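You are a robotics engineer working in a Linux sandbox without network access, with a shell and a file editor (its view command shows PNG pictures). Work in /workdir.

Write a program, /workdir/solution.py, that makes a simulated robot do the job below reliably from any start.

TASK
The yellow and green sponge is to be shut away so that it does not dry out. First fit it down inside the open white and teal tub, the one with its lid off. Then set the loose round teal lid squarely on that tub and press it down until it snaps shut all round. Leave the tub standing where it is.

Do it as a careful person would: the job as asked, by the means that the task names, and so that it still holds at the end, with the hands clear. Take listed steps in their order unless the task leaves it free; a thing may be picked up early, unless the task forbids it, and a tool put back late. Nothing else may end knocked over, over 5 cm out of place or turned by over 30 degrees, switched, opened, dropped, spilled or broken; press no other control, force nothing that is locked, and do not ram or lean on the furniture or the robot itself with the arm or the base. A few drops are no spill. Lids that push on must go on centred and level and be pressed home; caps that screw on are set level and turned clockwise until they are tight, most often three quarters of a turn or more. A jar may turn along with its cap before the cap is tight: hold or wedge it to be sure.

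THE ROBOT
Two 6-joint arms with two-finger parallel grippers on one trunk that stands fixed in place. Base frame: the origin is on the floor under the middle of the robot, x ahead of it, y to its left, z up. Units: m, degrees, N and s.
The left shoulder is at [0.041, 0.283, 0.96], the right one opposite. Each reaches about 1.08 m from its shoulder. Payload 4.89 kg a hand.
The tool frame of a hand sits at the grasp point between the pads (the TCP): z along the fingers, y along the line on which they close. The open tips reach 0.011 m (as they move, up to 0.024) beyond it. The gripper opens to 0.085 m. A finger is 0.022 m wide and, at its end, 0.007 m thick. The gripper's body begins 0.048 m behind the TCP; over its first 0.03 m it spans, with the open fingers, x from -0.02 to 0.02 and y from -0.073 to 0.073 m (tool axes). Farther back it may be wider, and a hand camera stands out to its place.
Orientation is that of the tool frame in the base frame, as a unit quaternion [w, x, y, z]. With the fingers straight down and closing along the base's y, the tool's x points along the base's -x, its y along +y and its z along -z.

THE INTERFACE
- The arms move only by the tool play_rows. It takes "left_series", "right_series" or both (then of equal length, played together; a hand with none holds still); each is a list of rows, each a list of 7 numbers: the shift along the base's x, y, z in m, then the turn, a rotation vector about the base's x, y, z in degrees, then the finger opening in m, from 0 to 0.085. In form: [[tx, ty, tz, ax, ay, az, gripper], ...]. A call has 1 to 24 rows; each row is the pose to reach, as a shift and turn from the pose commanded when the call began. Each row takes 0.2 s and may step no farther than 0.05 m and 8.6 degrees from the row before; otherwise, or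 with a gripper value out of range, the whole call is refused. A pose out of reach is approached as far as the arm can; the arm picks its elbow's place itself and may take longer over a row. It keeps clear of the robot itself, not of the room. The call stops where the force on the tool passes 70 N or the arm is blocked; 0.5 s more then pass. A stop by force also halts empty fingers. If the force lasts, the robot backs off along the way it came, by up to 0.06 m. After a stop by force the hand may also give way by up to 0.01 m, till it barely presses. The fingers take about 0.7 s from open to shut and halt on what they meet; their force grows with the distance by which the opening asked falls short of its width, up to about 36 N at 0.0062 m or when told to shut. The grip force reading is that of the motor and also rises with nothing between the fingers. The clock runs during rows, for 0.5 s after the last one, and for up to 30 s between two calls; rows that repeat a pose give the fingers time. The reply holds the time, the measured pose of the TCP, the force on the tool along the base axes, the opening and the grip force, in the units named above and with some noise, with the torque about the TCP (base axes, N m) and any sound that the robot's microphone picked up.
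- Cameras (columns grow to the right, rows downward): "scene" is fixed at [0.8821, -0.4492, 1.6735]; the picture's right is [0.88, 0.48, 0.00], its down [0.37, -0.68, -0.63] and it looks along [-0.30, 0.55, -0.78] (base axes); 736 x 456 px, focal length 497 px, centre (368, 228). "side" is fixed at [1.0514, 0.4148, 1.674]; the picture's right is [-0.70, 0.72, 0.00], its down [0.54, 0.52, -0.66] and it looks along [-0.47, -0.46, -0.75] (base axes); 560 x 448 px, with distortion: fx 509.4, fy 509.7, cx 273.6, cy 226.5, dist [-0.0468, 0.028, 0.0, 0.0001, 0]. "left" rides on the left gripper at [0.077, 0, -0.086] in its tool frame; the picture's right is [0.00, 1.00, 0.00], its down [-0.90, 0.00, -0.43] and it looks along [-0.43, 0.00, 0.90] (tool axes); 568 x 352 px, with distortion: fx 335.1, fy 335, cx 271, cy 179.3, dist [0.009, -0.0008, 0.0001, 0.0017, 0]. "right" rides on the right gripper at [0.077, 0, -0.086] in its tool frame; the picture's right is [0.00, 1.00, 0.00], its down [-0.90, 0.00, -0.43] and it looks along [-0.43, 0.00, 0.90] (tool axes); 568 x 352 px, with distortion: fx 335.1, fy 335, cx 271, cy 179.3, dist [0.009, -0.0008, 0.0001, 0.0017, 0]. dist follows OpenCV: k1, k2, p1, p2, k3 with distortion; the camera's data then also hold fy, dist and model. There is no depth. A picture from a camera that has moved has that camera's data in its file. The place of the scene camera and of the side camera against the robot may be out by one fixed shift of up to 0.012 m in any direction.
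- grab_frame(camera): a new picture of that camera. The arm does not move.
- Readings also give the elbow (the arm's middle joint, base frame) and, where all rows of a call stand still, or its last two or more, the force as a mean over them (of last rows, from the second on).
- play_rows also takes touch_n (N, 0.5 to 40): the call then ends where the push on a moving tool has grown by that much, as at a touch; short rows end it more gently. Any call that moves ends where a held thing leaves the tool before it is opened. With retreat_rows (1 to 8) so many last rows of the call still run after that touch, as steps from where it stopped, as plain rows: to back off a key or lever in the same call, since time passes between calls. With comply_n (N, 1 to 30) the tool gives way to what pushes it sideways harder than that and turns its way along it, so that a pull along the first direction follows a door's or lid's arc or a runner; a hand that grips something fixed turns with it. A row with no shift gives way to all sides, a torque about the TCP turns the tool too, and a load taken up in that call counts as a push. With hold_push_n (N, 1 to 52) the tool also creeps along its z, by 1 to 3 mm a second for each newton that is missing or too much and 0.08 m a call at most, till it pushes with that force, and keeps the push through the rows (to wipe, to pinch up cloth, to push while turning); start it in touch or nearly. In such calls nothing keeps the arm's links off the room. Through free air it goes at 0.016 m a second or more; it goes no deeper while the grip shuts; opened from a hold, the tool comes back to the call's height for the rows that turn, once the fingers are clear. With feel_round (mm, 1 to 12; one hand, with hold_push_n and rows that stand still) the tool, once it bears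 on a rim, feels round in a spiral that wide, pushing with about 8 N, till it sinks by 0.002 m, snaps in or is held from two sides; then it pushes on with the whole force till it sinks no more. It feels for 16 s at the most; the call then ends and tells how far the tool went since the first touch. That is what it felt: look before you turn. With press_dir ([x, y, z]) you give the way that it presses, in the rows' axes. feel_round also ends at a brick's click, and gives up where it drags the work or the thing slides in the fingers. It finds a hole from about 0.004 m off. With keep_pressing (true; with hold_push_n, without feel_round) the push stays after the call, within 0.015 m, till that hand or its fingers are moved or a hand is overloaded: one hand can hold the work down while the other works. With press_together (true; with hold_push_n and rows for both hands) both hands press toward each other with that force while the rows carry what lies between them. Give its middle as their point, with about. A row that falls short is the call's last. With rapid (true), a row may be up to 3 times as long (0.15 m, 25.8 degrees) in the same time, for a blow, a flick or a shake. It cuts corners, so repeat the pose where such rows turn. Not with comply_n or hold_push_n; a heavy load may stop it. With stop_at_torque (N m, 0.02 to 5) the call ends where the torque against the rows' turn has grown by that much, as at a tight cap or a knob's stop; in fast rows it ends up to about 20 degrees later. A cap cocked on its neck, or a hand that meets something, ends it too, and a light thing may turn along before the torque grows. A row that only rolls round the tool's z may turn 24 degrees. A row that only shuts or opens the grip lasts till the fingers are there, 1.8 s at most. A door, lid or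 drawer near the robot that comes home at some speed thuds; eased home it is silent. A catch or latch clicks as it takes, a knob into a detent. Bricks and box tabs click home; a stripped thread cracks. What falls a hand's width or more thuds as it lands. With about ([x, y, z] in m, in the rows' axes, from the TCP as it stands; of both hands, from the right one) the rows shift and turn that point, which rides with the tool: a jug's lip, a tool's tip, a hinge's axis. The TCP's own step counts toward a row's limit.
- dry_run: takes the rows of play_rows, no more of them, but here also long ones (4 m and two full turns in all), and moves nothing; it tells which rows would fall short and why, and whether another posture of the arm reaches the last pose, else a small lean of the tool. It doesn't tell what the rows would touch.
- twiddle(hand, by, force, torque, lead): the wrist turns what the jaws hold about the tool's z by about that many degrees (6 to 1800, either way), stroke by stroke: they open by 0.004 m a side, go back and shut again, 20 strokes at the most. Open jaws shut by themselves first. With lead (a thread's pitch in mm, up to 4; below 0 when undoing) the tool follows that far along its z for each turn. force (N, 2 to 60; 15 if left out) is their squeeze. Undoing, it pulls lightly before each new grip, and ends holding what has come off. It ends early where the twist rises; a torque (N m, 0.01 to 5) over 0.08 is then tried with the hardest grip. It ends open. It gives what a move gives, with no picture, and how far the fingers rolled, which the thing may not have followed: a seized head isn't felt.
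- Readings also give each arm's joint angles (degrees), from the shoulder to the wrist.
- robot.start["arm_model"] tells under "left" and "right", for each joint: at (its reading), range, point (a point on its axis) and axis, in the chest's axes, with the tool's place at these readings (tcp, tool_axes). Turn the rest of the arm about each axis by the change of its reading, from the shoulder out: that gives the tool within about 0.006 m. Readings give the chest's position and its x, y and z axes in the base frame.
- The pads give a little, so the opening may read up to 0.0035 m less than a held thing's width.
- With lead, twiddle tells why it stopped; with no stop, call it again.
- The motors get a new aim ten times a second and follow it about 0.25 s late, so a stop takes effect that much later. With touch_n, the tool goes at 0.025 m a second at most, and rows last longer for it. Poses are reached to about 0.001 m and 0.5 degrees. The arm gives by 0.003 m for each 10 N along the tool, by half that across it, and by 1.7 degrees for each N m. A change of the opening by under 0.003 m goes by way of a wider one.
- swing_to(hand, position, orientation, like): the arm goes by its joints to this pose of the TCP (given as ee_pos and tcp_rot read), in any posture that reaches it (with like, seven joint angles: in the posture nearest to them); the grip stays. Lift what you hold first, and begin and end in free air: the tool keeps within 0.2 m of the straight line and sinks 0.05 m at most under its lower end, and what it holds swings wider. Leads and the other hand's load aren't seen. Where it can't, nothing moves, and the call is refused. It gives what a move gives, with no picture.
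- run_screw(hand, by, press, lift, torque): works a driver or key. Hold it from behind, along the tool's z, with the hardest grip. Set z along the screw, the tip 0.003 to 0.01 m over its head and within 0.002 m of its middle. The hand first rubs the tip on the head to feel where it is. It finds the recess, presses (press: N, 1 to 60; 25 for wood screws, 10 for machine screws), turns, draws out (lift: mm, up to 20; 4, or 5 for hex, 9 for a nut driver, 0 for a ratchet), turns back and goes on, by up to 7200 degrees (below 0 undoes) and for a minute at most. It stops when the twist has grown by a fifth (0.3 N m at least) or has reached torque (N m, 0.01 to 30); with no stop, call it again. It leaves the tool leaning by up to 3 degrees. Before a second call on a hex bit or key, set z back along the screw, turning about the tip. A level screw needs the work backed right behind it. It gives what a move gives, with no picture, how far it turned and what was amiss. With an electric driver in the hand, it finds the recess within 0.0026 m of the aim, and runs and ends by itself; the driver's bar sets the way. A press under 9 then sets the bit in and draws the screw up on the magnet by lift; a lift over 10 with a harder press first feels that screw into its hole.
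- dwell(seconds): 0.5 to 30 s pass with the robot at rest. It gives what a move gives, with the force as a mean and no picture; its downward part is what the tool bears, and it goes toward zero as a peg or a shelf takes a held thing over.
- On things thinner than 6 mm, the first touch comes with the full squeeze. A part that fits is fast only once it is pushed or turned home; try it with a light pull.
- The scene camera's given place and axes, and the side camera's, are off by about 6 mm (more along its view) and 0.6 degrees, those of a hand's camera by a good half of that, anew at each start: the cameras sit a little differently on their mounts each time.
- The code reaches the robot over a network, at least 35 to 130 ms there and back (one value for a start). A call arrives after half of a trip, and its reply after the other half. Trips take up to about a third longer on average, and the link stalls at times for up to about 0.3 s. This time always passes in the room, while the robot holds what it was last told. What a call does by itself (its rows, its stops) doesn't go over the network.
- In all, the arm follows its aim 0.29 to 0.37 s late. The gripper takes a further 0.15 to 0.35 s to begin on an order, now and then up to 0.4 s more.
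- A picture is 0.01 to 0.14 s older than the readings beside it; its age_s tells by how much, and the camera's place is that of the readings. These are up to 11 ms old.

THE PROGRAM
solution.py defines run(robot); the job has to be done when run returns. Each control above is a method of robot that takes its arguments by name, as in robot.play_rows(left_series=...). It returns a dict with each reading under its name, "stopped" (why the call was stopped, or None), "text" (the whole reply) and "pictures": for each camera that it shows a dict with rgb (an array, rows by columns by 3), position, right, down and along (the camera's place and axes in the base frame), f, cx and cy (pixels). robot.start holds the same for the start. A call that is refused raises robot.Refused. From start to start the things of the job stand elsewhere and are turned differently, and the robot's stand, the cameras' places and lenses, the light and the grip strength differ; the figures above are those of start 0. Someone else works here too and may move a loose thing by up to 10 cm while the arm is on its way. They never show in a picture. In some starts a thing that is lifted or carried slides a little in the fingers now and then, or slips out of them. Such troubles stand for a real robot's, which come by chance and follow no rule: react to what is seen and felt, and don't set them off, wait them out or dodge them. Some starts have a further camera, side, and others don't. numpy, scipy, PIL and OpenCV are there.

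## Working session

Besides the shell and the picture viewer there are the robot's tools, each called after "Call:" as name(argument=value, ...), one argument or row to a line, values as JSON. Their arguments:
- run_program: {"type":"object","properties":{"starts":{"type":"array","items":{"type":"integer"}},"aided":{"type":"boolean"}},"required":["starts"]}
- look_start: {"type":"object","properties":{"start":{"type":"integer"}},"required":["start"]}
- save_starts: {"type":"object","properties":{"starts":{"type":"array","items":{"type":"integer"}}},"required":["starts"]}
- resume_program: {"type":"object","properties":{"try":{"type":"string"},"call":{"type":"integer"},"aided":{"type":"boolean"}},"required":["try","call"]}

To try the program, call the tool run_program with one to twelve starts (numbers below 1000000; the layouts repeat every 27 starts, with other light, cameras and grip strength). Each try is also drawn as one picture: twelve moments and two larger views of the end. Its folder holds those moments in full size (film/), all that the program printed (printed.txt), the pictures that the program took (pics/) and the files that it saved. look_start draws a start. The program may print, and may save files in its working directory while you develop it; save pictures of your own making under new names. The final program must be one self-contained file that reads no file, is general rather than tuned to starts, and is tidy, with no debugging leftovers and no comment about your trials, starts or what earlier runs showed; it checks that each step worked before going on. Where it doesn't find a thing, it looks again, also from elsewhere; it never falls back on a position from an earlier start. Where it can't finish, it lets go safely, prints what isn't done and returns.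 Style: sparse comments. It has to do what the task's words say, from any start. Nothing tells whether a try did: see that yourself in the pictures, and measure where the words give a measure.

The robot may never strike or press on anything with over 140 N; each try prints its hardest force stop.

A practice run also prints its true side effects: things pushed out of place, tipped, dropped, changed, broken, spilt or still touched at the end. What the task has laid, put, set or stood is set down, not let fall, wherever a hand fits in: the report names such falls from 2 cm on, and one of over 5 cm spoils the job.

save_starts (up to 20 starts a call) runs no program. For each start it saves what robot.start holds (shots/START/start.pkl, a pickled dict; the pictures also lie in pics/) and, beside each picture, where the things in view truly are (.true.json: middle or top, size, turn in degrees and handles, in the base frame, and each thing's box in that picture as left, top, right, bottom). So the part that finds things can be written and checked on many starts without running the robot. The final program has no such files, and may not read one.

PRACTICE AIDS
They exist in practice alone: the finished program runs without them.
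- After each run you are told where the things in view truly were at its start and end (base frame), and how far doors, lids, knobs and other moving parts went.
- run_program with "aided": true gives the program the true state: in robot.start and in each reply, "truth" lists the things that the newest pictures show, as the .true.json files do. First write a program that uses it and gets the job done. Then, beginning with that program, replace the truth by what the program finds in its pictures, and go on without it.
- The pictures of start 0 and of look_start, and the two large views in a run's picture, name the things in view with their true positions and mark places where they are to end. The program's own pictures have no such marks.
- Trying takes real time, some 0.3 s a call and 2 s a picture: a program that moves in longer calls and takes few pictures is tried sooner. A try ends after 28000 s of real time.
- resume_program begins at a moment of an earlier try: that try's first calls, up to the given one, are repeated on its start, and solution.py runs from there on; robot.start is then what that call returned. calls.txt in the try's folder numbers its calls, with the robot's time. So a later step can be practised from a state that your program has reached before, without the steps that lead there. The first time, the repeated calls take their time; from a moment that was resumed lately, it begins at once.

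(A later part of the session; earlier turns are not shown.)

```bash
cd /workdir && cat src/2_arm.py src/3_plan.py
```

```text
# ---------------------------------------------------------------- arms

class Arm:
    """Kinematics of one arm and a coarse body of balls."""

    def __init__(self, start, hand):
        model = start['arm_model'][hand]
        origin, axes = np.array(start['chest position']), np.array(start['chest axes'])
        self.used = [i for i, a in enumerate(model['axis']) if norm(a) > 0.5]
        self.at = np.array(model['at'])[self.used]
        self.range = np.array(model['range'])[self.used]
        self.points = np.array(model['point'])[self.used] @ axes + origin
        self.axes = np.array(model['axis'])[self.used] @ axes
        self.axes /= np.linalg.norm(self.axes, axis=1)[:, None]
        self.tcp = np.array(model['tcp']) @ axes + origin
        self.tool = Rotation.from_matrix(axes.T @ np.array(model['tool_axes']).T).as_matrix()
        self.base = self.points[0]
        self.side = np.sign(self.base[1])

    def forward(self, q):
        R, t, points, axes = np.eye(3), np.zeros(3), [], []
        for axis, point, angle in zip(self.axes, self.points, q - self.at):
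            points.append(R @ point + t)
            axes.append(R @ axis)
            S = turn(axis, angle)
            t, R = t + R @ (point - S @ point), R @ S
        return R @ self.tcp + t, R @ self.tool, np.array(points), np.array(axes)

    def solve(self, p, R, flipped=False):
        """Joint angles for a pose, well inside the limits, or None."""
        if norm(p - 0.24 * R[:, 2] - self.base) > 0.93:
            return None
        q = np.array([-self.side * bearing(p - self.base), 30, 80, 110, 90, 0.0])
        if flipped:
            q[3:5] = 30, -90
        R0 = self.forward(q)[1]
        x = R0.T @ R[:, 0]
        q[5] = bearing(x) * np.sign(R0[:, 2] @ self.forward(q)[3][5])
        for _ in range(30):
            p1, R1, points, axes = self.forward(q)
            error = np.r_[p - p1, 0.3 * cv2.Rodrigues(R @ R1.T)[0].ravel()]
            if norm(error) < 2e-4:
                q[5] = wrap(q[5])
                inside = np.all((q > self.range[:, 0] + 4) & (q < self.range[:, 1] - 4))
                bent = q[2] > 14 and 25 < (-q[4] if flipped else q[4]) < 155
                return q if inside and bent else None
            J = np.r_[np.cross(axes, p1 - points).T, 0.3 * axes.T]
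            step = np.degrees(np.linalg.solve(J.T @ J + 1e-4 * np.eye(6), J.T @ error))
            q = q + step * min(1.0, 25 / np.abs(step).max())
            q[2] = max(q[2], 5.0)
        return None

    def balls(self, q, opening, load=()):
        """Rows of x, y, z, radius; the last two are the fingertips. load lists more balls, in tool axes."""
        p, R, points, axes = self.forward(q)
        elbow, wrist1, wrist2 = points[2:5]
        wrist3 = p - 0.242 * R[:, 2]
        links = [(elbow + (wrist1 - elbow) * t, 0.055) for t in np.linspace(0, 1, 7)]
        links += [((wrist1 + wrist2) / 2, 0.05), (wrist2, 0.058), (wrist2 - 0.03 * axes[4], 0.05)]
        y = opening / 2
        hand = [(0, 0, -0.27, 0.045), (0, 0, -0.242, 0.052), (0, 0, -0.19, 0.045), (0, 0, -0.14, 0.042),
                (0, 0, -0.1, 0.04), (0.077, 0, -0.1, 0.027), (0, 0.05, -0.062, 0.023), (0, -0.05, -0.062, 0.023),
                (0, y + 0.017, -0.032, 0.018), (0, -y - 0.017, -0.032, 0.018),
                (0, y + 0.003, tip_reach(opening) - 0.011, 0.011), (0, -y - 0.003, tip_reach(opening) - 0.011, 0.011)]
        links += [((wrist2 + wrist3) / 2, 0.045)] + [(p + R @ b[:3], b[3]) for b in [*load, *hand]]
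        return np.array([[*c, r] for c, r in links])


class Body:
    """The robot's moves and readings."""

    def __init__(self, robot):
        self.robot, self.reply = robot, robot.start
        self.arm = {h: Arm(robot.start, h) for h in HANDS}
        self.opening = {h: OPEN for h in HANDS}
        self.load = {h: () for h in HANDS}
        self.mount = {h: (np.zeros(3), 0.0) for h in HANDS}
        self.fixed_cameras = [c for c in robot.start['pictures'] if c not in HANDS]
        self.last_view = None
        for hand in HANDS:
            self.view(hand, robot.start)

    def view(self, camera, reply):
        view = View(reply['pictures'][camera])
        if camera in HANDS:
            p, R = self.pose(camera)
            if self.mount[camera][1] < 0.55 and self.width(camera) > OPEN - 0.001:
                self.mount[camera] = max(self.mount[camera], camera_offset(view, p, R), key=lambda m: m[1])
            view.position += R @ self.mount[camera][0]
            view.hide_fingers(p, R, self.width(camera))
        return view

    def look(self, camera):
        self.last_view = self.view(camera, self.robot.grab_frame(camera=camera))
        LOG(self, camera, None, {})  # DEV
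        return self.last_view

    def pose(self, hand):
        w, x, y, z = self.reply[hand + '_tcp_rot']
        return np.array(self.reply[hand + '_ee_pos']), Rotation.from_quat([x, y, z, w]).as_matrix()

    def joints(self, hand):
        return np.array(self.reply[hand + '_joint angles'])[self.arm[hand].used]

    def flipped(self, hand):
        return self.joints(hand)[4] < 0

    def width(self, hand):
        return self.reply[hand + '_gripper_width']

    def holds(self, hand):
        """Whether the fingers still squeeze what they took."""
        if self.reply[hand + '_grip_force'] < 2.5 or self.width(hand) < 0.004:
            self.load[hand] = ()
        return bool(self.load[hand])

    def balls(self, hand, q=None, opening=None):
        q = self.joints(hand) if q is None else q
        return self.arm[hand].balls(q, self.opening[hand] if opening is None else opening, self.load[hand])

    def heard(self, sound):
        return any(line.startswith('heard') and sound in line for line in self.reply['text'].splitlines())

    def play(self, hand, rows, **options):
        rows = [[float(v) for v in row] for row in rows]
        self.reply = self.robot.play_rows(**{hand + '_series': rows}, **options)
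        LOG(self, hand, len(rows), options)  # DEV
        return not self.reply['stopped']

    def follow(self, hand, poses, settle=2, **options):
        """Pass through the poses, one a row. False if something stopped the move."""
        p0, R0 = self.pose(hand)
        poses = list(poses) + [poses[-1]] * settle
        for i in range(0, len(poses), 24):
            part = poses[i:i + 24]
            rows = [[*(p - p0), *rotvec(R @ R0.T), self.opening[hand]] for p, R in part]
            if not self.play(hand, rows, **options):
                return False
            p0, R0 = part[-1]
        return True

    def line(self, hand, p, R=None, step=0.025, **options):
        p0, R0 = self.pose(hand)
        spin = np.zeros(3) if R is None else rotvec(R @ R0.T)
        n = int(max(norm(p - p0) / step, norm(spin) / 6)) + 1
        poses = [(p0 + (p - p0) * t, turn(spin, t) @ R0) for t in np.arange(1, n + 1) / n]
        return self.follow(hand, poses, **options)

    def shift(self, hand, by, **options):
        return self.line(hand, self.pose(hand)[0] + by, **options)

    def touch(self, hand, p, force=2.5, step=0.003):
        """Go toward p; True if something was met on the way."""
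        return not self.line(hand, p, step=step, settle=1, touch_n=force)

    def grip(self, hand, opening, rows=1, settle=2):
        if opening == self.opening[hand]:
            return
        steps = np.linspace(self.opening[hand], opening, rows + 1)[1:]
        self.opening[hand] = opening
        self.play(hand, [[0] * 6 + [g] for g in list(steps) + [opening] * settle])

    def path(self, hand, q0, q1):
        """Joint angles row by row from q0 to q1, easing in and out."""
        arm = self.arm[hand]
        poses = [arm.forward(q0 + (q1 - q0) * t)[:2] for t in np.linspace(0, 1, 9)]
        pace = max(max(norm(b[0] - a[0]) / 0.04, norm(rotvec(b[1] @ a[1].T)) / 7.5)
                   for a, b in zip(poses, poses[1:]))
        n = int(pace * 8 * 1.25) + 2
        speed = np.minimum(1.0, (np.minimum(np.arange(n), np.arange(n)[::-1]) + 0.5) / max(0.2 * n, 0.5))
        return [q0 + (q1 - q0) * t for t in np.cumsum(speed) / speed.sum()]

    def sweep(self, hand, q, **options):
        arm, q0 = self.arm[hand], self.joints(hand)
        return self.follow(hand, [arm.forward(k)[:2] for k in self.path(hand, q0, q)], **options)

    def swing(self, hand, q):
        arm = self.arm[hand]
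        p, R = arm.forward(q)[:2]
        x, y, z, w = Rotation.from_matrix(R).as_quat()
        like = np.zeros(7)
        like[arm.used] = q
        self.reply = self.robot.swing_to(hand=hand, position=p.tolist(), like=like.tolist(),
                                         orientation=[float(v) for v in (w, x, y, z)])
        LOG(self, hand, 'swing', {})  # DEV


# ---------------------------------------------------------------- planning

class Planner:
    """Knows the worktop and the tub, and finds poses and ways that keep clear of them."""

    def __init__(self, body):
        self.body = body
        self.table = None
        self.edge_point, self.inward = None, None
        self.tub = None

    def depth(self, p):
        """How far behind the worktop's front edge p lies."""
        return (np.asarray(p)[..., :3] - self.edge_point) @ self.inward

    def by_distance(self, p):
        return sorted(HANDS, key=lambda h: norm(p - self.body.arm[h].base))

    def gaps(self, hand, q, opening=None, skip=0):
        """The least gaps to the worktop and to the tub; skip leaves out the last balls."""
        balls = self.body.balls(hand, q, opening)
        balls = balls[:len(balls) - skip]
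        gaps = np.ones((2, len(balls)))
        if self.table is not None:
            gaps[0] = np.hypot(np.maximum(balls[:, 2] - self.table, 0), np.maximum(-self.depth(balls), 0))
        if self.tub is not None:
            out = np.linalg.norm(balls[:, :2] - self.tub[:2], axis=1) - LID_R
            gaps[1] = np.hypot(np.maximum(out, 0), np.maximum(balls[:, 2] - self.tub[2] - LID_H, 0))
        return (gaps - balls[:, 3]).min(1)

    def fits(self, hand, qs, opening, worktop, tub=-1.0, skip=0):
        """Whether all these postures exist and keep the given gaps."""
        return all(q is not None and np.all(self.gaps(hand, q, opening, skip) > (worktop, tub)) for q in qs)

    def apart(self, hand, q, theirs=None):
        """The least gap to the other arm."""
        a, b = self.body.balls(hand, q), self.body.balls(OTHER[hand], theirs)
        return float((np.linalg.norm(a[:, None, :3] - b[:, :3], axis=2) - a[:, 3:] - b[:, 3]).min())

    def home(self, hand, flipped=False):
        arm = self.body.arm[hand]
        return arm.solve(arm.base + [0.44, -0.06 * arm.side, 0.23], level(0, arm.side) if flipped else DOWN, flipped)

    def lookout(self, hand, attempt):
        """A posture that overlooks the worktop, another one at each attempt."""
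        arm = self.body.arm[hand]
        x, y, yaw = ((0.54, 0.2, 0), (0.66, 0.1, 30), (0.58, 0.0, -20))[attempt % 3]
        return arm.solve(arm.base + [x, -y * arm.side, 0.29], leaning(-yaw * arm.side, 0))

    def raised(self, hand, q, height):
        """The same tool axes at a height above the tub's rim; a stretched arm gains the height by drawing back."""
        arm = self.body.arm[hand]
        p, R = arm.forward(q)[:2]
        if self.tub is None or p[2] > self.tub[2] + height:
            return q
        p[2] = self.tub[2] + height
        found = (arm.solve(p - back * unit(flat(p - arm.base)), R, q[4] < 0) for back in np.arange(0, 0.2, 0.03))
        return next((k for k in found if k is not None), q)

    def free_way(self, hand, q0, q1):
        room = np.min([(0.045, 0.028), self.gaps(hand, q0), self.gaps(hand, q1)], axis=0) - 0.003
        gap = min(0.03, self.apart(hand, q0) - 0.003)
        return all(np.all(self.gaps(hand, q) >= room) and self.apart(hand, q) >= gap for q in np.linspace(q0, q1, 16))

    def route(self, hand, q):
        """Postures that lead to q, or None. Low poses are left and entered vertically, and a load stays over the worktop."""
        q0 = self.body.joints(hand)
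        for height, lower in ((-0.02, -0.02), (0.14, -0.02), (-0.02, 0.14), (0.14, 0.14), (0.22, 0.22)):
            up, over = self.raised(hand, q0, height), self.raised(hand, q, lower)
            routes = [[up, over, q]]
            if height > 0.2 and not self.body.load[hand]:
                routes.append([up, np.r_[self.home(hand, q[4] < 0)[:5], (q0[5] + q[5]) / 2], over, q])
            for route in routes:
                if all(self.free_way(hand, a, b) for a, b in zip([q0] + route, route)):
                    return [k for k in route[:-1] if min(norm(k - q0), norm(k - q)) > 1] + [q]
        return None

    def travel(self, hand, q, make_room=True):
        """Go to a posture through free air. The move ends early if the hand loses its load."""
        body, other = self.body, OTHER[hand]
        if q is None:
            raise Trouble(f'a pose is out of reach for the {hand} arm')
        make_room = make_room and not body.load[other]
        if body.flipped(hand) != (q[4] < 0):
            self.park(hand)
            if make_room and self.apart(hand, body.joints(hand)) < 0.2:
                self.park(other)
            body.swing(hand, self.home(hand, q[4] < 0))
        route = self.route(hand, q)
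        if route is None and make_room:
            self.park(other)
            route = self.route(hand, q)
        if route is None:
            raise Trouble(f'the {hand} arm found no free way')
        loaded = body.load[hand]
        if not all(body.sweep(hand, k, settle=2 * (k is q)) for k in route) and (not loaded or body.holds(hand)):
            raise Trouble(f'the {hand} arm was stopped on its way')

    def park(self, hand):
        q = self.home(hand, self.body.flipped(hand))
        if np.abs(q - self.body.joints(hand)).max() > 3:
            self.travel(hand, q, make_room=False)

    def viewpoints(self, hand, target, distance, busy=()):
        """Postures from which the hand's camera sees the target, the best first.

        busy lists postures of the other arm to keep clear of; the first is the one to see past.
        """
        arm, now = self.body.arm[hand], self.body.joints(hand)
        radial = bearing(target - arm.base)
        options = [(swing, tilt, roll) for swing in (0, -30, 30, -60, 60)
                   for tilt, roll in ((0, 0), (12, 0), (24, 0), (36, 0), (35, 180), (50, 180), (65, 180))]
        options += [(0, 0, 90), (0, 0, -90)]
        found = []
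        for (swing, tilt, roll), far in itertools.product(options, (1, 1.25)):
            R = leaning(radial + swing, tilt, roll)
            sight = R @ turn([0, 1, 0], 7) @ CAMERA_ALONG
            eye = target - sight * distance * far
            q = arm.solve(eye - R @ CAMERA_AT, R)
            if not self.fits(hand, [q], OPEN, 0.025, 0.025) or any(self.apart(hand, q, k) < 0.035 for k in busy):
                continue
            cost = slant(-sight) + 0.15 * abs(swing) + 0.08 * abs(q[5] - now[5]) + 60 * (far - 1)
            if busy:
                cost += 80 * hidden_share(eye, circle(target, TUB_R, count=24), self.body.balls(OTHER[hand], busy[0]))
            found.append((cost, q, sight))
        chosen = []
        for _, q, sight in sorted(found, key=lambda f: f[0]):
            if all(sight @ other < 0.97 for _, other in chosen):
                chosen.append((q, sight))
        return [q for q, _ in chosen]

    def sponge_grasps(self, hand, centre, frame):
        """Grips on one end of the sponge, leaning along it. frame holds its axes, longest first."""
        arm = self.body.arm[hand]
        standing = abs(frame[2, 0]) > 0.7
        across = 2 if abs(frame[2, 2]) < 0.7 else 1
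        opening, held = min(OPEN, SPONGE[across] + 0.03), 0.48 * SPONGE[across]
        height = np.abs(frame[2]) @ SPONGE
        along = unit(flat(frame[:, 1] if standing else frame[:, 0]))
        for u, tilt, roll in itertools.product((along, -along), range(0, 61, 10), (180, 0)):
            R = leaning(bearing(u), tilt, roll)
            if standing:
                tips = centre + UP * (height / 2 - 0.02)
            else:
                tips = centre - u * (SPONGE[0] / 2 - 0.018 - 0.008 * np.sin(np.radians(tilt)))
                tips[2] = self.table + max(height - 0.028, 0.004 + PAD_HALF * np.sin(np.radians(tilt)))
            p = tips - R[:, 2] * tip_reach(held)
            before = p - R[:, 2] * 0.045 + UP * 0.025
            qs = [arm.solve(k, R) for k in (p, before, p + UP * 0.04)]
            if any(q is None for q in qs):
                continue
            gap = min(self.gaps(hand, q, opening, skip=2).min() for q in qs)
            balls = arm.balls(qs[0], opening)
            if gap < 0.008 or np.linalg.norm(balls[-2:, :2] - self.tub[:2], axis=1).min() < TUB_R + 0.015:
                continue
            # Unknown things stand toward the back of the worktop, so low parts of the arm stay in front.
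            low = balls[balls[:, 2] - balls[:, 3] < self.table + 0.12]
            behind = (self.depth(low) + low[:, 3]).max() - self.depth(centre)
            yield dict(hand=hand, p=p, R=R, before=before, q=qs[1], opening=opening, held=held,
                       free=SPONGE[across] + 0.004, centre=R.T @ (centre - p), frame=R.T @ frame,
                       axis=R.T @ (-UP if standing else u),
                       cost=600 * max(0.03 - gap, 0) + 300 * max(behind - 0.06, 0))

    def insertion(self, grasp):
        """The pose that holds the gripped sponge most nearly upright in the tub, or None."""
        hand = grasp['hand']
        arm = self.body.arm[hand]
        radial = bearing(self.tub - arm.base)
        options = []
        for swing, tilt, roll in itertools.product((0, -18, 18), range(0, 46, 5), (0, 180)):
            R = leaning(radial + swing, tilt, roll)
            askew = slant(-R @ grasp['axis'])
            if askew <= 35:
                options.append((0.6 * max(askew - 12, 0) + 0.4 * tilt + 0.03 * abs(swing), radial + swing, R))
        corners = grasp['centre'] + (np.array(list(itertools.product((-0.5, 0.5), repeat=3))) * SPONGE) @ grasp['frame'].T
        tip = tip_reach(grasp['free'])
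        fingers = [(x, grasp['free'] / 2 + 0.014, tip - back) for x in (-0.009, 0.009) for back in np.arange(0.008, 0.04, 0.002)]
        for cost, toward, R in sorted(options, key=lambda o: o[0]):
            shifts = np.arange(-0.05, 0.05, 0.001)[:, None] * heading(toward)
            points = np.vstack([corners, fingers]) @ R.T
            # Go as deep as the opened fingers still fit.
            for depth in np.arange(0.024, 0.011, -0.002):
                rim = R[2, 2] * tip + depth
                radii = np.linalg.norm((points[points[:, 2] < rim] + shifts[:, None])[..., :2], axis=2).max(1)
                if radii.min() < RIM_INNER - 0.001:
                    break
            p = self.tub + shifts[radii.argmin()] - UP * rim
            low_end = R @ (grasp['centre'] + grasp['axis'] * SPONGE[0] / 2)
            above = self.tub - flat(low_end) + UP * (0.02 - points[:, 2].min())
            qs = [arm.solve(k, R) for k in (above, p)]
            if self.fits(hand, qs, grasp['free'], 0.01):
                return dict(p=p, R=R, above=above, qs=qs, cost=cost)
        return None

    def sponge_move(self, centre, frame):
        """The cheapest grip, the insertion that goes with it (None where none does) and their cost."""
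        best = (None, None, np.inf)
        for hand in self.by_distance(centre):
            for grasp in self.sponge_grasps(hand, centre, frame):
                insertion = self.insertion(grasp)
                cost = grasp['cost'] + (insertion['cost'] if insertion else 100)
                if cost < best[2]:
                    best = (grasp, insertion, cost)
            if best[2] < 15:
                break
        return best

    def better_place(self, grasp, centre, frame):
        """A pose that lays the gripped sponge down where it is easier to take on end, and its cost there."""
        hand = grasp['hand']
        arm = self.body.arm[hand]
        place = self.beside_tub(centre - self.inward * max(self.depth(centre) - 0.09, 0), arm.side, 0.17)
        best = (None, None, np.inf)
        for yaw, flip in itertools.product((-25, 25), (0, 180)):
            spin = turn(UP, bearing(place - arm.base) + yaw + flip - bearing(frame[:, 0]))
            p, R = place + spin @ (grasp['p'] - centre), spin @ grasp['R']
            qs = [arm.solve(k, R) for k in (p, p + UP * 0.04)]
            if self.fits(hand, qs, OPEN, 0.008, 0.008, skip=2):
                cost = self.sponge_move(place, spin @ frame)[2]
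                if cost < best[2]:
                    best = (p, R, cost)
        return best

    def pinch(self, hand, lid, face_up=True):
        """Level poses for the overhanging lid: one to look from, one in front of it and one round its edge."""
        arm = self.body.arm[hand]
        for swing in (0, 15, -15):
            R = level(bearing(self.inward) + swing * arm.side, arm.side if face_up else -arm.side)
            p = lid - R[:, 2] * (LID_R - PINCH + tip_reach(0.01))
            front = p - R[:, 2] * 0.04
            qs = [arm.solve(k, R, True) for k in (front + UP * 0.09, front, p)]
            if self.fits(hand, qs, 0.035, 0.005, 0.005, skip=2):
                return dict(p=p, R=R, front=front, q=qs[0])
        return None

    def pull(self, hand, lid):
        """Poses that draw the lid with two fingertips from behind till it overhangs the edge, or None."""
        arm = self.body.arm[hand]
        options = []
        for angle, tilt, roll in itertools.product(range(-45, 46, 15), range(0, 41, 10), (0, 180)):
            back = turn(UP, angle) @ self.inward
            goal = lid - back * (self.depth(lid) - LID_INSIDE) / (back @ self.inward)
            way = np.linspace(lid, goal, 8)
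            room = np.linalg.norm((way - self.tub)[1:, :2], axis=1).min() - LID_R - TUB_R
            if room > 0.005:
                options.append((0.3 * abs(angle) + 0.6 * tilt + 0.05 * roll + 400 * max(0.06 - room, 0),
                                back, goal, leaning(bearing(back), tilt, roll)))
        for _, back, goal, R in sorted(options, key=lambda o: o[0]):
            # The fingers' near edges meet the lid's top edge.
            lean = np.radians(slant(-R[:, 2]))
            reach = np.sqrt(LID_R ** 2 - (PULL_OPENING / 2) ** 2) + 0.006 * np.tan(lean) + PAD_HALF * (lean < 0.02)
            start, end = (tcp_for_tips(np.r_[(k + back * (reach + more))[:2], self.table], R, PULL_OPENING)
                          for k, more in ((lid, 0.012), (goal, 0)))
            qs = [arm.solve(k, R) for k in (start + UP * 0.05, start, (start + end) / 2, end)]
            if self.fits(hand, qs, PULL_OPENING, 0.012, 0.012, skip=2) and any(self.pinch(h, goal) for h in HANDS):
                return dict(start=start, end=end, R=R, back=back, goal=goal, q=qs[0])
        return None

    def beside_tub(self, p, side, distance):
        """p moved along the worktop's edge, to the left for side 1, till it is that far to the side of the tub."""
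        sideways = np.cross(UP, self.inward) * side
        return p + sideways * max(distance - (p - self.tub) @ sideways, 0)

    def drag(self, hand, lid):
        """Poses that slide the lid by its top to the side of the tub, or None."""
        arm = self.body.arm[hand]
        goal = self.beside_tub(lid, 1 if np.cross(self.inward, lid - self.tub)[2] > 0 else -1, 0.18)
        goal = goal + self.inward * max(0.04 - self.depth(goal), 0)
        if norm(goal - lid) < 0.02:
            goal = lid - self.inward * (self.depth(lid) - 0.06)
        contact = lid + unit(flat(lid - self.tub)) * 0.015 + UP * LID_H / 2
        contact = contact + self.inward * max(0.015 - self.depth(contact), 0)
        for tilt, swing, roll in itertools.product(range(0, 46, 9), (0, -30, 30, -60, 60), (0, 180)):
            R = leaning(bearing(lid - arm.base) + swing, tilt, roll)
            start = tcp_for_tips(contact, R, 0)
            qs = [arm.solve(k, R) for k in (start + UP * 0.04, start, start + goal - lid)]
            if self.fits(hand, qs, 0, 0.012, 0.012, skip=2):
                return dict(start=start, goal=goal, q=qs[0])
        return None

    def laying(self, hand):
        """The level tool axes for bringing the lid onto the tub, and the posture there."""
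        arm = self.body.arm[hand]
        radial = bearing(self.tub - arm.base)
        for swing in (0, 15, -15, 30, -30):
            R = level(radial + swing * arm.side, arm.side)
            qs = [arm.solve(self.tub - R[:, 2] * back + UP * up, R, True) for back, up in ((0.07, 0), (0.13, 0), (0.08, 0.04))]
            if self.fits(hand, qs, 0.03, 0.015):
                return R, qs[0]
        raise Trouble('the tub is out of reach for the lid')

    def nudge(self, lid, beyond):
        """Poses for two fingertips that push the lid's edge till the lid is over the tub's middle, or None."""
        off = flat(self.tub - lid)
        reach = np.sqrt(LID_R ** 2 - (NUDGE_OPENING / 2) ** 2)
        finger = np.array(list(itertools.product(np.linspace(-PAD_HALF, PAD_HALF, 12), [0],
                                                 tip_reach(NUDGE_OPENING) - np.arange(0, 0.03, 0.002))))
        leans = [(90, 180), *itertools.product((0, 15, -15, 30, -30, -45), (0, 180))]
        hands = sorted(self.by_distance(self.tub), key=lambda h: not self.body.flipped(h))
        for aside, (tilt, roll), hand in itertools.product((0, 15, -15, 30, -30, 45, -45), leans, hands):
            way = heading(bearing(off) + aside)
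            R = leaning(bearing(way), tilt, roll)
            points = finger @ R.T
            low = points[:, 2].min()
            front = (points[points[:, 2] < low + 0.012] @ way).max()
            end = self.tub - way * (reach + front - beyond) - UP * (low + 0.007)
            # The lid's near edge rises as it comes in, and so do the fingers.
            start = end - way * (norm(off) + beyond + 0.008) - UP * 0.004
            before = start - way * 0.02 if tilt == 90 else start + UP * 0.04
            qs = [self.body.arm[hand].solve(k, R, tilt == 90) for k in (before, start, end)]
            if self.fits(hand, qs, NUDGE_OPENING, 0.015, 0.004, skip=2):
                return dict(hand=hand, before=before, start=start, end=end, qs=qs)
        return None

    def pressing(self, spread):
        """The hand and the tool axes that reach all over the tub's mouth with the least lean."""
        for tilt, hand in itertools.product(range(0, 46, 5), sorted(self.by_distance(self.tub), key=self.body.flipped)):
            arm = self.body.arm[hand]
            out = unit(flat(self.tub - arm.base))
            R = leaning(bearing(out), tilt)
            qs = [arm.solve(tcp_for_tips(self.tub + k, R, 0), R) for k in (UP * 0.055, out * spread + UP * 0.02)]
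            if all(q is not None for q in qs):
                return hand, R, qs[0]
        raise Trouble('the tub is out of reach from above')
```

```bash
cd /workdir && cat src/4_job.py src/dev_log.py dev/fault.py dev/fl.py dev/build.py
```

```text
# ---------------------------------------------------------------- finding things

class Finder:
    """Keeps the places of the sponge, the lid and the tub up to date."""

    def __init__(self, body, plan):
        self.body, self.plan = body, plan
        self.sponge, self.sponge_frame = None, None
        self.lid, self.lid_normal, self.face_up = None, UP, True

    def free_hands(self):
        return [h for h in HANDS if not self.body.load[h]]

    def survey(self, attempt):
        for hand in self.free_hands():
            self.plan.travel(hand, self.plan.lookout(hand, attempt))
        return [self.body.look(camera) for camera in self.body.fixed_cameras + self.free_hands()]

    def map_worktop(self):
        """First places of everything; the level at which the pictures agree on the lid is the worktop's."""
        plan = self.plan
        for attempt in range(3):
            views = self.survey(attempt)
            score, self.lid = max((spot_lid(views, z)[0] for z in np.arange(0.6, 1.08, 0.012)), key=lambda f: f[0])
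            if score > 1.0:
                break
        else:
            raise Trouble('the lid was not found')
        plan.table = self.lid[2] - LID_H / 2
        plan.edge_point, plan.inward = spot_edge(views, plan.table, self.lid)
        plan.tub = self.spot('tub', views)[0]
        self.find('tub', z_spread=0.05)
        plan.table = plan.tub[2] - TUB_H
        plan.edge_point, plan.inward = spot_edge(views, plan.table, self.lid)
        self.sponge, self.lid = self.spot('sponge', views)[0], self.spot('lid', views)[0]
        NOTE('map', score, plan.table, plan.edge_point, plan.inward, plan.tub, self.sponge, self.lid, self.body.mount)  # DEV

    def spot(self, thing, views):
        """Likely places of a thing, the best first."""
        table = self.plan.table
        if thing == 'tub':
            found = spot_tub(views, table + TUB_H)
        elif thing == 'sponge':
            found = spot_sponge(views, table + SPONGE[2])
        else:
            found = spot_lid(views, table + LID_H / 2) + spot_lid(views, table + TUB_H)[:1]
        found.sort(key=lambda f: -f[0])
        return [p for score, p in found if score > 0.6 * found[0][0]] or [found[0][1]]

    def hide_tub(self, view):
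        view.hide(np.vstack([circle(self.plan.tub - UP * h, TUB_R + 0.002) for h in (0, TUB_H)]))

    def measure_tub(self, view, guess, z_spread=0.001):
        rim, share = fit_rim(view, guess, z_spread)
        NOTE('  rim', rim, share)  # DEV
        if share < (0.45 if norm(rim - self.plan.tub) < 0.003 else 0.65) or abs(rim[2] - guess[2]) > 0.003 + z_spread:
            return False
        self.plan.tub = rim if z_spread > 0.01 else np.r_[rim[:2], self.plan.table + TUB_H]
        return True

    def measure_sponge(self, view, guess):
        self.hide_tub(view)
        centre, frame, match = fit_sponge(view, guess, self.plan.table)
        NOTE('  sponge', centre, bearing(frame[:, 0]), frame[2], match)  # DEV
        if match < 0.7:
            return False
        self.sponge, self.sponge_frame = centre, frame
        return True

    def measure_lid(self, view, guess):
        on_table = guess[2] < self.plan.table + TUB_H / 2
        centre, normal, (outline, label) = fit_lid(view, guess, *((0.001, 2) if on_table else (0.003, 8)))
        NOTE('  lid', centre, np.degrees(normal[:2]), outline, label)  # DEV
        if (outline < 0.65 and outline + label < 0.95) or abs(centre[2] - guess[2]) > 0.015:
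            return False
        middle, ring_ = (np.median(view.sample(view.teal, view.project(circle(centre, r)))) for r in (0.028, 0.046))
        self.lid, self.lid_normal, self.face_up = centre, normal, label > 0.3 or middle < 0.5 * ring_
        return True

    def held_lid(self, view, hand):
        """The middle of the lid in the fingers, or None. The lid is then masked in the view."""
        p, R = self.body.pose(hand)
        across = np.cross(UP, R[:, 2])[:2]
        fits = [fit_lid(view, spot_lid([view], p[2] - 0.05 * np.sin(np.radians(droop)))[0][1], 0.005, 8, across * droop)
                for droop in (2, 12, 22, -10)]
        centre, normal, shares = max(fits, key=lambda f: f[2].sum())
        NOTE('  held lid', R.T @ (centre - p), slant(normal), shares)  # DEV
        view.hide(np.vstack([circle(centre + UP * h, LID_R + 0.003) for h in (-0.008, 0.008)]))
        return centre if shares.sum() > 0.9 and norm(flat(centre - p - R[:, 2] * 0.058)) < 0.03 else None

    def tub_unmoved(self, view):
        rim, share = fit_rim(view, self.plan.tub, 0.001)
        NOTE('  unmoved', rim - self.plan.tub, share)  # DEV
        return share > 0.15 and norm(rim - self.plan.tub) < 0.003

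    def measure(self, thing, hand, guess, **options):
        """Look with one hand from where it is."""
        view = self.body.look(hand)
        fit = {'tub': self.measure_tub, 'sponge': self.measure_sponge, 'lid': self.measure_lid}[thing]
        return fit(view, guess, **options) or any(fit(view, k, **options) for k in self.spot(thing, [view]))

    def find(self, thing, seen_by=None, **options):
        """Measure a thing from close by, and search the worktop if it is not at its last place."""
        guesses = [{'tub': self.plan.tub, 'sponge': self.sponge, 'lid': self.lid}[thing]]
        near = seen_by and norm(self.body.pose(seen_by)[0] - guesses[0]) < 0.3
        if near and self.measure(thing, seen_by, guesses[0], **options):
            return
        for attempt in range(4):
            if attempt:
                guesses = self.spot(thing, self.survey(attempt - 1))
            for guess in guesses:
                hands = [h for h in sorted(self.plan.by_distance(guess), key=self.body.flipped) if h in self.free_hands()]
                for hand in hands:
                    busy = [self.body.joints(OTHER[hand])] if self.body.load[OTHER[hand]] else []
                    views = self.plan.viewpoints(hand, guess, 0.24, busy)
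                    if views:
                        self.body.grip(hand, OPEN)
                        self.plan.travel(hand, views[attempt % len(views)])
                        if self.measure(thing, hand, guess, **options):
                            return
                        break
        raise Trouble(f'the {thing} was not found')

    def watch_tub(self, hand, busy):
        """Post an idle hand where it sees the tub while the other arm takes the busy postures."""
        views = self.plan.viewpoints(hand, self.plan.tub, 0.27, [*busy, self.body.joints(OTHER[hand])])
        if not views:
            self.plan.park(hand)
            return None
        self.body.grip(hand, OPEN)
        self.plan.travel(hand, views[0], make_room=False)
        return hand


# ---------------------------------------------------------------- the job

class Job:
    def __init__(self, robot):
        self.body = Body(robot)
        self.plan = Planner(self.body)
        self.eyes = Finder(self.body, self.plan)
        self.taken_from = None
        self.edge_felt = self.snapped = False

    def lay_down(self, hand, p, R, opening):
        """Set what the hand holds on the worktop and draw the hand away."""
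        body = self.body
        self.plan.travel(hand, body.arm[hand].solve(p + UP * 0.04, R, body.flipped(hand)))
        if body.holds(hand):
            body.touch(hand, p, force=4)
        self.release(hand, opening)
        body.shift(hand, -R[:, 2] * 0.045 + UP * 0.01, step=0.012)

    def release(self, hand, opening):
        self.body.grip(hand, opening, rows=4)
        self.body.load[hand] = ()

    # The sponge

    def stow_sponge(self):
        body, plan, eyes = self.body, self.plan, self.eyes
        eyes.find('sponge')
        relays = 0
        for _ in range(10):
            centre, frame = eyes.sponge, eyes.sponge_frame
            grasp, insertion, cost = plan.sponge_move(centre, frame)
            if grasp is None:
                raise Trouble('there is no room to grip the sponge')
            hand = grasp['hand']
            place = plan.better_place(grasp, centre, frame) if cost > 25 and relays < 2 else (None, None, np.inf)
            NOTE('plan', hand, cost, grasp['cost'], slant(-grasp['R'][:, 2]), insertion and slant(-insertion['R'][:, 2]), place[2])  # DEV
            if insertion is None and place[0] is None:
                raise Trouble('the sponge cannot be brought into the tub')
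            watcher = None
            if insertion:
                way = np.linspace(plan.raised(hand, grasp['q'], 0.14), insertion['qs'][0], 6)
                watcher = eyes.watch_tub(OTHER[hand], [*insertion['qs'], grasp['q'], *way])
            body.grip(hand, grasp['opening'])
            plan.travel(hand, grasp['q'])
            eyes.find('sponge', seen_by=hand)
            turned = np.abs(frame.T @ eyes.sponge_frame).diagonal().min() < np.cos(np.radians(8))
            if norm(eyes.sponge - centre) > 0.006 or turned or norm(body.pose(hand)[0] - grasp['before']) > 0.01:
                continue
            if self.pick_sponge(grasp):
                if place[2] < cost - 8:
                    relays += 1
                    self.lay_down(hand, *place[:2], grasp['opening'])
                    eyes.sponge = place[0] + place[1] @ grasp['centre']
                elif self.sponge_is_in(self.insert_sponge(grasp, watcher)):
                    return
            eyes.find('sponge')
        raise Trouble('the sponge would not go into the tub')

    def pick_sponge(self, grasp):
        body, hand, R = self.body, grasp['hand'], grasp['R']
        body.line(hand, grasp['p'] - R[:, 2] * 0.035 + UP * 0.003, R, step=0.012)
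        if not body.touch(hand, grasp['p'], force=5, step=0.005):
            body.grip(hand, grasp['held'], rows=2, settle=3)
            body.load[hand] = [(*(grasp['centre'] + grasp['axis'] * d), 0.036) for d in (-0.02, 0.022)]
            self.taken_from = (grasp['p'], R, grasp['opening'])
            if body.holds(hand):
                body.shift(hand, UP * 0.04, step=0.012)
            if body.holds(hand):
                return True
        body.grip(hand, grasp['opening'])
        body.line(hand, grasp['before'], step=0.012)
        return False

    def insert_sponge(self, grasp, watcher):
        """Lower the sponge into the tub and let go. False if it was lost or put back on the way."""
        body, plan, hand = self.body, self.plan, grasp['hand']
        for _ in range(5):
            insertion, tub = plan.insertion(grasp), plan.tub
            if insertion is None:
                break
            if not watcher or plan.apart(hand, insertion['qs'][1]) < 0.03:
                watcher = self.eyes.watch_tub(OTHER[hand], insertion['qs'])
            plan.travel(hand, insertion['qs'][0])
            if not body.holds(hand):
                return False
            if watcher:
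                self.eyes.find('tub', seen_by=watcher)
            if norm(plan.tub - tub) > 0.004:
                continue
            goal = insertion['p'] + plan.tub - tub
            body.touch(hand, goal, force=4, step=0.005)
            deep = body.holds(hand) and body.pose(hand)[0][2] < goal[2] + 0.012
            if deep:
                self.let_go_in_tub(hand, grasp['free'])
            body.shift(hand, UP * np.clip(insertion['above'][2] - body.pose(hand)[0][2], 0, 0.03), step=0.006, settle=0)
            body.line(hand, insertion['above'], step=0.015)
            if not body.holds(hand):
                return deep
        self.lay_down(hand, *self.taken_from)
        return False

    def let_go_in_tub(self, hand, free):
        """Open in two stages while backing out; where the tub's wall stops the fingers, ease off and open higher up."""
        body = self.body
        out = -body.pose(hand)[1][:, 2]
        for opening in (free, free + 0.009):
            for _ in range(3):
                self.release(hand, opening)
                if body.width(hand) > opening - 0.0015:
                    break
                NOTE('jam', opening, body.width(hand))  # DEV
                body.grip(hand, body.width(hand) - 0.006)
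                body.shift(hand, out * 0.006, step=0.003)
            body.shift(hand, out * 0.011, step=0.004)

    def sponge_is_in(self, put_there):
        """Look into the tub, and tuck down whatever of the sponge shows in its mouth."""
        body, plan = self.body, self.plan
        for tucks in range(3):
            self.eyes.find('tub')
            inside, outside = sponge_at_mouth(body.last_view, plan.tub)
            NOTE('mouth', inside, outside)  # DEV
            if inside < 1e-4:
                return (put_there or tucks > 0) and outside < 1e-4
            if outside < 3e-5 and (put_there or tucks):
                return True
            hand, R, q = plan.pressing(0)
            body.grip(hand, 0)
            plan.travel(hand, q)
            body.touch(hand, tcp_for_tips(plan.tub - UP * 0.022, R, 0), force=15, step=0.005)
            body.line(hand, body.arm[hand].forward(q)[0], step=0.012)
        raise Trouble('the sponge sticks out of the tub')

    # The lid

    def shut_tub(self):
        plan, eyes = self.plan, self.eyes
        watcher, nudges = None, 0
        for _ in range(24):
            eyes.find('lid', seen_by=watcher)
            # The pictures give the lid's tilt only roughly, so each nudge earns it more trust.
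            tolerance = 2.2 + 0.8 * nudges
            if eyes.lid[2] < plan.table + TUB_H / 2:
                watcher, nudges = self.bring_lid(), 0
            elif not eyes.face_up:
                raise Trouble('the lid lies upside down on the tub')
            elif self.lid_is_square(tolerance) and self.press_lid(tolerance):
                return
            elif nudges < 4:
                watcher = self.nudge_lid(0.004 if nudges else 0.0025)
                nudges += 1
            else:
                break
        raise Trouble('the lid would not go on')

    def feel_edge(self):
        """Touch the worktop's front edge with the fingertips."""
        body, plan = self.body, self.plan
        hand, R = plan.by_distance(self.eyes.lid)[0], leaning(bearing(plan.inward), 0)
        lid, side = self.eyes.lid, body.arm[hand].side
        spot = plan.beside_tub(lid - plan.inward * plan.depth(lid), side, 0.16)
        if norm(flat(spot - lid)) < LID_R + 0.035:
            spot += np.cross(UP, plan.inward) * side * 0.11
        spot[2] = plan.table - 0.011 + tip_reach(PULL_OPENING)
        body.grip(hand, PULL_OPENING)
        for out in (0.04, 0.09, 0.14):
            start = spot - plan.inward * out
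            plan.travel(hand, body.arm[hand].solve(start + UP * 0.04, R))
            if not body.touch(hand, start, force=3, step=0.005):
                self.edge_felt = body.touch(hand, spot + plan.inward * 0.04, force=3, step=0.004)
                if self.edge_felt:
                    plan.edge_point = body.pose(hand)[0] + plan.inward * PAD_HALF
                body.shift(hand, -plan.inward * 0.008)
            body.shift(hand, UP * 0.05)
            if self.edge_felt:
                NOTE('edge', plan.edge_point)  # DEV
                return
        raise Trouble('the edge of the worktop was not found')

    def bring_lid(self):
        """One step toward the tub for a lid on the worktop: pinch it, draw it to the edge, or get it clear of the tub."""
        plan, eyes = self.plan, self.eyes
        if not self.edge_felt:
            self.feel_edge()
            return None
        overhangs = plan.depth(eyes.lid) < LID_INSIDE + 0.008
        first = (plan.pinch, self.fetch_lid) if overhangs else (plan.pull, self.pull_lid)
        for (planned, do), hand in itertools.product((first, (plan.drag, self.drag_lid)), plan.by_distance(eyes.lid)):
            poses = planned(hand, eyes.lid, eyes.face_up) if planned == plan.pinch else planned(hand, eyes.lid)
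            if poses:
                return do(hand, poses)
        raise Trouble('the lid is out of reach')

    def drag_lid(self, hand, drag):
        body = self.body
        body.grip(hand, 0)
        self.plan.travel(hand, drag['q'])
        if body.touch(hand, drag['start'] - UP * 0.014, force=3, step=0.003):
            body.shift(hand, drag['goal'] - self.eyes.lid, step=0.008, hold_push_n=3, press_dir=[0, 0, -1])
            self.eyes.lid = drag['goal']
        NOTE('drag', drag['goal'])  # DEV
        body.shift(hand, UP * 0.04, step=0.01)

    def pull_lid(self, hand, pull):
        body, plan = self.body, self.plan
        body.grip(hand, PULL_OPENING)
        plan.travel(hand, pull['q'])
        body.line(hand, pull['start'] + UP * 0.02, step=0.015)
        touched = body.touch(hand, pull['start'] - UP * 0.006, force=3, step=0.002)
        error = body.pose(hand)[0][2] - pull['start'][2]
        NOTE('table error', error, touched, slant(-pull['R'][:, 2]), bearing(pull['back']))  # DEV
        if touched and error < 0.005:
            lift = UP * (error + 0.003)
            body.line(hand, pull['start'] + lift)
            body.line(hand, pull['end'] + lift, step=0.01)
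            body.shift(hand, pull['back'] * 0.005)
            self.eyes.lid = pull['goal']
        body.shift(hand, UP * 0.05)

    def fetch_lid(self, hand, pinch):
        """Pinch the overhanging lid and lay it on the tub. Returns the hand that watches the tub."""
        body, plan, eyes = self.body, self.plan, self.eyes
        lid, face_up = eyes.lid, eyes.face_up
        body.grip(hand, 0.035)
        plan.travel(hand, pinch['q'])
        watcher = eyes.watch_tub(OTHER[hand], [plan.laying(hand)[1]])
        eyes.find('lid', seen_by=hand)
        if norm(eyes.lid - lid) > 0.006 or not body.flipped(hand):
            return None
        body.line(hand, pinch['front'], pinch['R'], step=0.02)
        if not body.touch(hand, pinch['p'], force=3, step=0.005):
            body.grip(hand, 0, rows=3, settle=3)
            body.load[hand] = [(x, 0, 0.059 + z, 0.022) for x, z, _ in circle(0, 0.032, count=6)]
            self.taken_from = (pinch['p'], pinch['R'], 0.035)
        if not body.holds(hand):
            body.grip(hand, 0.035)
            body.line(hand, pinch['front'], step=0.012)
            body.shift(hand, UP * 0.09)
            return None
        self.lift_lid(hand, lid, face_up)
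        return self.lay_lid(hand, watcher)

    def lift_lid(self, hand, lid, face_up):
        """Raise the lid in over the worktop and above the tub's rim, its top side up."""
        body, plan = self.body, self.plan
        p, R = body.pose(hand)
        inward = max((d for d in (0.07, 0.04, 0.02) if norm(flat(lid + plan.inward * d - plan.tub)) > 0.125), default=0)
        heights = np.r_[0.004, 0.01, np.linspace(0.02, TUB_H + CARRY, 9)]
        way = [(p + UP * h + plan.inward * np.clip(1.2 * (h - 0.012), 0, inward), R) for h in heights]
        if body.follow(hand, way) and not face_up:
            body.sweep(hand, body.joints(hand) * [1, 1, 1, 1, 1, -1])

    def lay_lid(self, hand, watcher):
        """Lay the lid on the rim, a little short of the middle: the lower finger stays outside the tub."""
        body, plan, eyes = self.body, self.plan, self.eyes
        waiting = body.pose(hand)
        for attempt in range(5):
            if not body.holds(hand):
                return None
            tub = plan.tub
            eyes.find('tub', seen_by=watcher)
            moved = norm(plan.tub - tub)
            R, q = plan.laying(hand)
            if not watcher or moved > 0.02 or plan.apart(hand, q) < 0.03:
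                watcher = eyes.watch_tub(OTHER[hand], [q, plan.raised(hand, q, CARRY)])
            ahead, aside = R[:, 2], R[:, 0]
            goal = plan.tub - ahead * (TUB_R + 0.004 + tip_reach(0.01)) + UP * (LID_H / 2 + 0.0005)
            body.line(hand, goal + UP * CARRY, R)
            if not body.holds(hand):
                return None
            view = body.look(watcher or body.fixed_cameras[0])
            lid = eyes.held_lid(view, hand)
            if lid is not None and (eyes.tub_unmoved(view) or (attempt and moved < 0.003)):
                goal += aside * ((plan.tub - lid) @ aside)
                body.line(hand, goal + UP * 0.035, step=0.008, settle=1)
                # A lid that hangs askew in the fingers is levelled by the rim.
                body.touch(hand, goal, force=4.5, step=0.0025)
                if body.pose(hand)[0][2] < goal[2] + 0.004 or not body.holds(hand):
                    self.release(hand, 0.04)
                    body.shift(hand, -ahead * 0.03, step=0.005)
                    eyes.lid = plan.tub + flat(lid - plan.tub) @ ahead * ahead + UP * 0.003
                    return watcher
                body.line(hand, goal + UP * CARRY, step=0.01)
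            body.line(hand, *waiting)
        self.lay_down(hand, *self.taken_from)
        return None

    def lid_is_square(self, tolerance):
        return slant(self.eyes.lid_normal) < tolerance and self.eyes.lid[2] < self.plan.tub[2] + 0.001 * (tolerance + 0.3)

    def nudge_lid(self, beyond):
        """Push a cocked lid along the rim till its skirt drops over. Returns the hand that watches."""
        body, plan, eyes = self.body, self.plan, self.eyes
        # A cocked lid hangs down on the side to which it is off; if that disagrees, the tub has shifted.
        off, low = flat(eyes.lid - plan.tub), unit(flat(eyes.lid_normal))
        if not 0.004 < norm(off) < TUB_R or unit(off) @ low < 0.5:
            plan.tub = np.r_[(eyes.lid - low * 0.005)[:2], plan.tub[2]]
        nudge = plan.nudge(eyes.lid, beyond)
        if nudge is None:
            raise Trouble('the lid cannot be reached for centring')
        hand = nudge['hand']
        watcher = OTHER[hand]
        NOTE('nudge', hand, off, low, nudge['qs'][0])  # DEV
        if plan.apart(hand, nudge['qs'][2]) < 0.03 or not body.flipped(hand):
            watcher = eyes.watch_tub(watcher, nudge['qs'])
        body.grip(hand, NUDGE_OPENING)
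        plan.travel(hand, nudge['qs'][0])
        body.line(hand, nudge['start'], step=0.006)
        body.touch(hand, nudge['end'], force=5, step=0.0015)
        body.line(hand, nudge['start'] + UP * 0.004, step=0.005, settle=0)
        body.line(hand, nudge['before'] + UP * 0.004, step=0.01)
        eyes.lid = plan.tub + UP * 0.001
        return watcher

    def press_lid(self, tolerance):
        """Press the lid's middle till it snaps, then all round. True if it then lies evenly low."""
        body, plan, eyes = self.body, self.plan, self.eyes
        for _ in range(3):
            plan.tub = np.r_[eyes.lid[:2], plan.tub[2]]
            hand, R, q = plan.pressing(0.04)
            body.grip(hand, 0)
            plan.travel(hand, q)
            eyes.find('lid', seen_by=hand)
            if not self.lid_is_square(tolerance):
                return False
            if norm(flat(eyes.lid - plan.tub)) < 0.006 and body.opening[hand] == 0:
                break
        top = np.r_[eyes.lid[:2], plan.tub[2] + 0.005]

        def press(point, force):
            body.line(hand, tcp_for_tips(point + UP * 0.006, R, 0), R, step=0.012)
            body.touch(hand, tcp_for_tips(point - UP * 0.025, R, 0), force=force, step=0.0014)
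            snapped, height = body.heard('snap'), body.pose(hand)[0][2] - tcp_for_tips(point, R, 0)[2]
            body.line(hand, tcp_for_tips(point + UP * 0.006, R, 0), step=0.006, settle=0)
            NOTE('press', force, snapped, height)  # DEV
            return snapped or body.heard('snap'), height

        for force in (20, 32, 45):
            snapped = press(top, force)[0]
            if snapped:
                break
        around = [press(point, min(force, 25)) for point in circle(top, 0.04, count=4)]
        body.line(hand, body.arm[hand].forward(q)[0])
        self.snapped = self.snapped or snapped or any(s for s, _ in around)
        return self.snapped and np.ptp([h for _, h in around]) < 0.002

    def clear_hands(self):
        """Set down whatever is still held and move both hands away."""
        for hand in HANDS:
            try:
                if self.body.holds(hand):
                    self.lay_down(hand, *self.taken_from)
                self.plan.park(hand)
            except Exception as trouble:
                print(f'The {hand} hand could not be cleared: {trouble}')


def run(robot):
    job = Job(robot)
    steps = [(job.eyes.map_worktop, 'the sponge is not in the tub and the lid is not on'),
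             (job.stow_sponge, 'the sponge is not in the tub and the lid is not on'),
             (job.shut_tub, 'the lid is not snapped shut')]
    for step, undone in steps:
        for last_try in (False, True):
            try:
                step()
                break
            except Exception as trouble:
                NOTE('trouble', repr(trouble), __import__('traceback').format_exc()[-400:] if not isinstance(trouble, Trouble) else '')  # DEV
                job.clear_hands()
                if last_try:
                    print(f'Not done: {undone} ({trouble}).')
                    return
    job.clear_hands()
    print('The sponge is in the tub and the lid has snapped shut.')

np.set_printoptions(precision=4, suppress=True, linewidth=200)

CALLS = [0]


def NOTE(*a):
    with open('log.txt', 'a') as f:
        print(*a, file=f)


def LOG(b, hand, n, options):
    CALLS[0] += 1
    if n is None:
        return NOTE('  #%d look' % CALLS[0], hand)
    r = b.reply
    extra = [l.replace('the force on the tool changed by as much as was asked', 'TOUCH').split('; the commanded')[0][:150] for l in r['text'].split('\n') if not l.startswith(('left', 'right', 'chest', 'time'))]
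    tr = ' '.join('%s%s%s' % (t['name'][-6:], t['centre'], t.get('tilt') or '') for t in r.get('truth', []) if t['name'] in ('sponge', 'lid', 'stain powder tub'))
    for h in HANDS:
        if getattr(b, 'load', {}).get(h):
            t = TRUE(r, 'sponge' if len(b.load[h]) == 2 else 'lid')
            if t:
                p, R = b.pose(h)
                tr += ' INHAND %s' % np.round(R.T @ (np.array(t['centre']) - p) * 1000).astype(int)
    NOTE('  #%d' % CALLS[0], r['time_s'], hand[0], n, options or '', r[hand + '_ee_pos'], 'F', r[hand + '_contact_force'], 'w', r[hand + '_gripper_width'], r[hand + '_grip_force'], extra or '', tr)


def TRUE(r, name):
    for t in r.get('truth', []):
        if t['name'] == name:
            return t

FAULTS = FAULT_LIST
_init = Job.__init__
def init(self, robot):
    _init(self, robot)
    t = TRUE(robot.start, 'stain powder tub')
    import random
    self.fault = random.Random(str(robot.start['left_ee_pos']) + str(robot.start['right_ee_pos'])).choice(FAULTS)
    self.body.job = self
    print('fault', self.fault)
Job.__init__ = init
def drop(body, hand, wide):
    body.robot.play_rows(**{hand + '_series': [[0] * 6 + [wide]] * 3})
    body.play(hand, [[0] * 6 + [body.opening[hand]]] * 3)
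    body.job.fault = None
    NOTE('DROPPED', TRUE(body.reply, 'lid'))
_follow = Body.follow
def follow(self, hand, poses, settle=2, **options):
    job, poses = self.job, list(poses)
    f = job.fault
    if f and self.load[hand] and f.startswith('sponge' if len(self.load[hand]) == 2 else 'lid'):
        for i, (p, R) in enumerate(poses):
            c = p + R @ np.mean([b[:3] for b in self.load[hand]], axis=0)
            d, h = norm(flat(c - job.plan.tub)), c[2] - job.plan.table
            if {'low': h > 0.07, 'high': h > 0.16, 'near': d < 0.1, 'rim': d < 0.045, 'over': d < 0.026}[f.split('_')[1]]:
                _follow(self, hand, poses[:i + 1], settle=0, **options)
                drop(self, hand, 0.08 if f[0] == 's' else 0.025)
                return False
    return _follow(self, hand, poses, settle, **options)
Body.follow = follow
FAULT_LIST = ['lid_low', 'lid_high', 'lid_near', 'lid_rim']
import sys
dev = len(sys.argv) > 1 and sys.argv[1] == 'dev'
parts = ['0_head', '1_see', '2_arm', '3_plan'] + (['dev_log'] if dev else []) + ['4_job']
text = '\n\n\n'.join(open(f'/workdir/src/{p}.py').read().strip('\n') for p in parts) + '\n'
if not dev:
    text = ''.join(l for l in text.splitlines(True) if not l.rstrip().endswith('# DEV'))
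for extra in sys.argv[2:]:
    text += '\n\n' + open(extra).read()
compile(text, 'solution.py', 'exec')
open('/workdir/solution.py', 'w').write(text)
print(len(text.splitlines()), 'lines')
```

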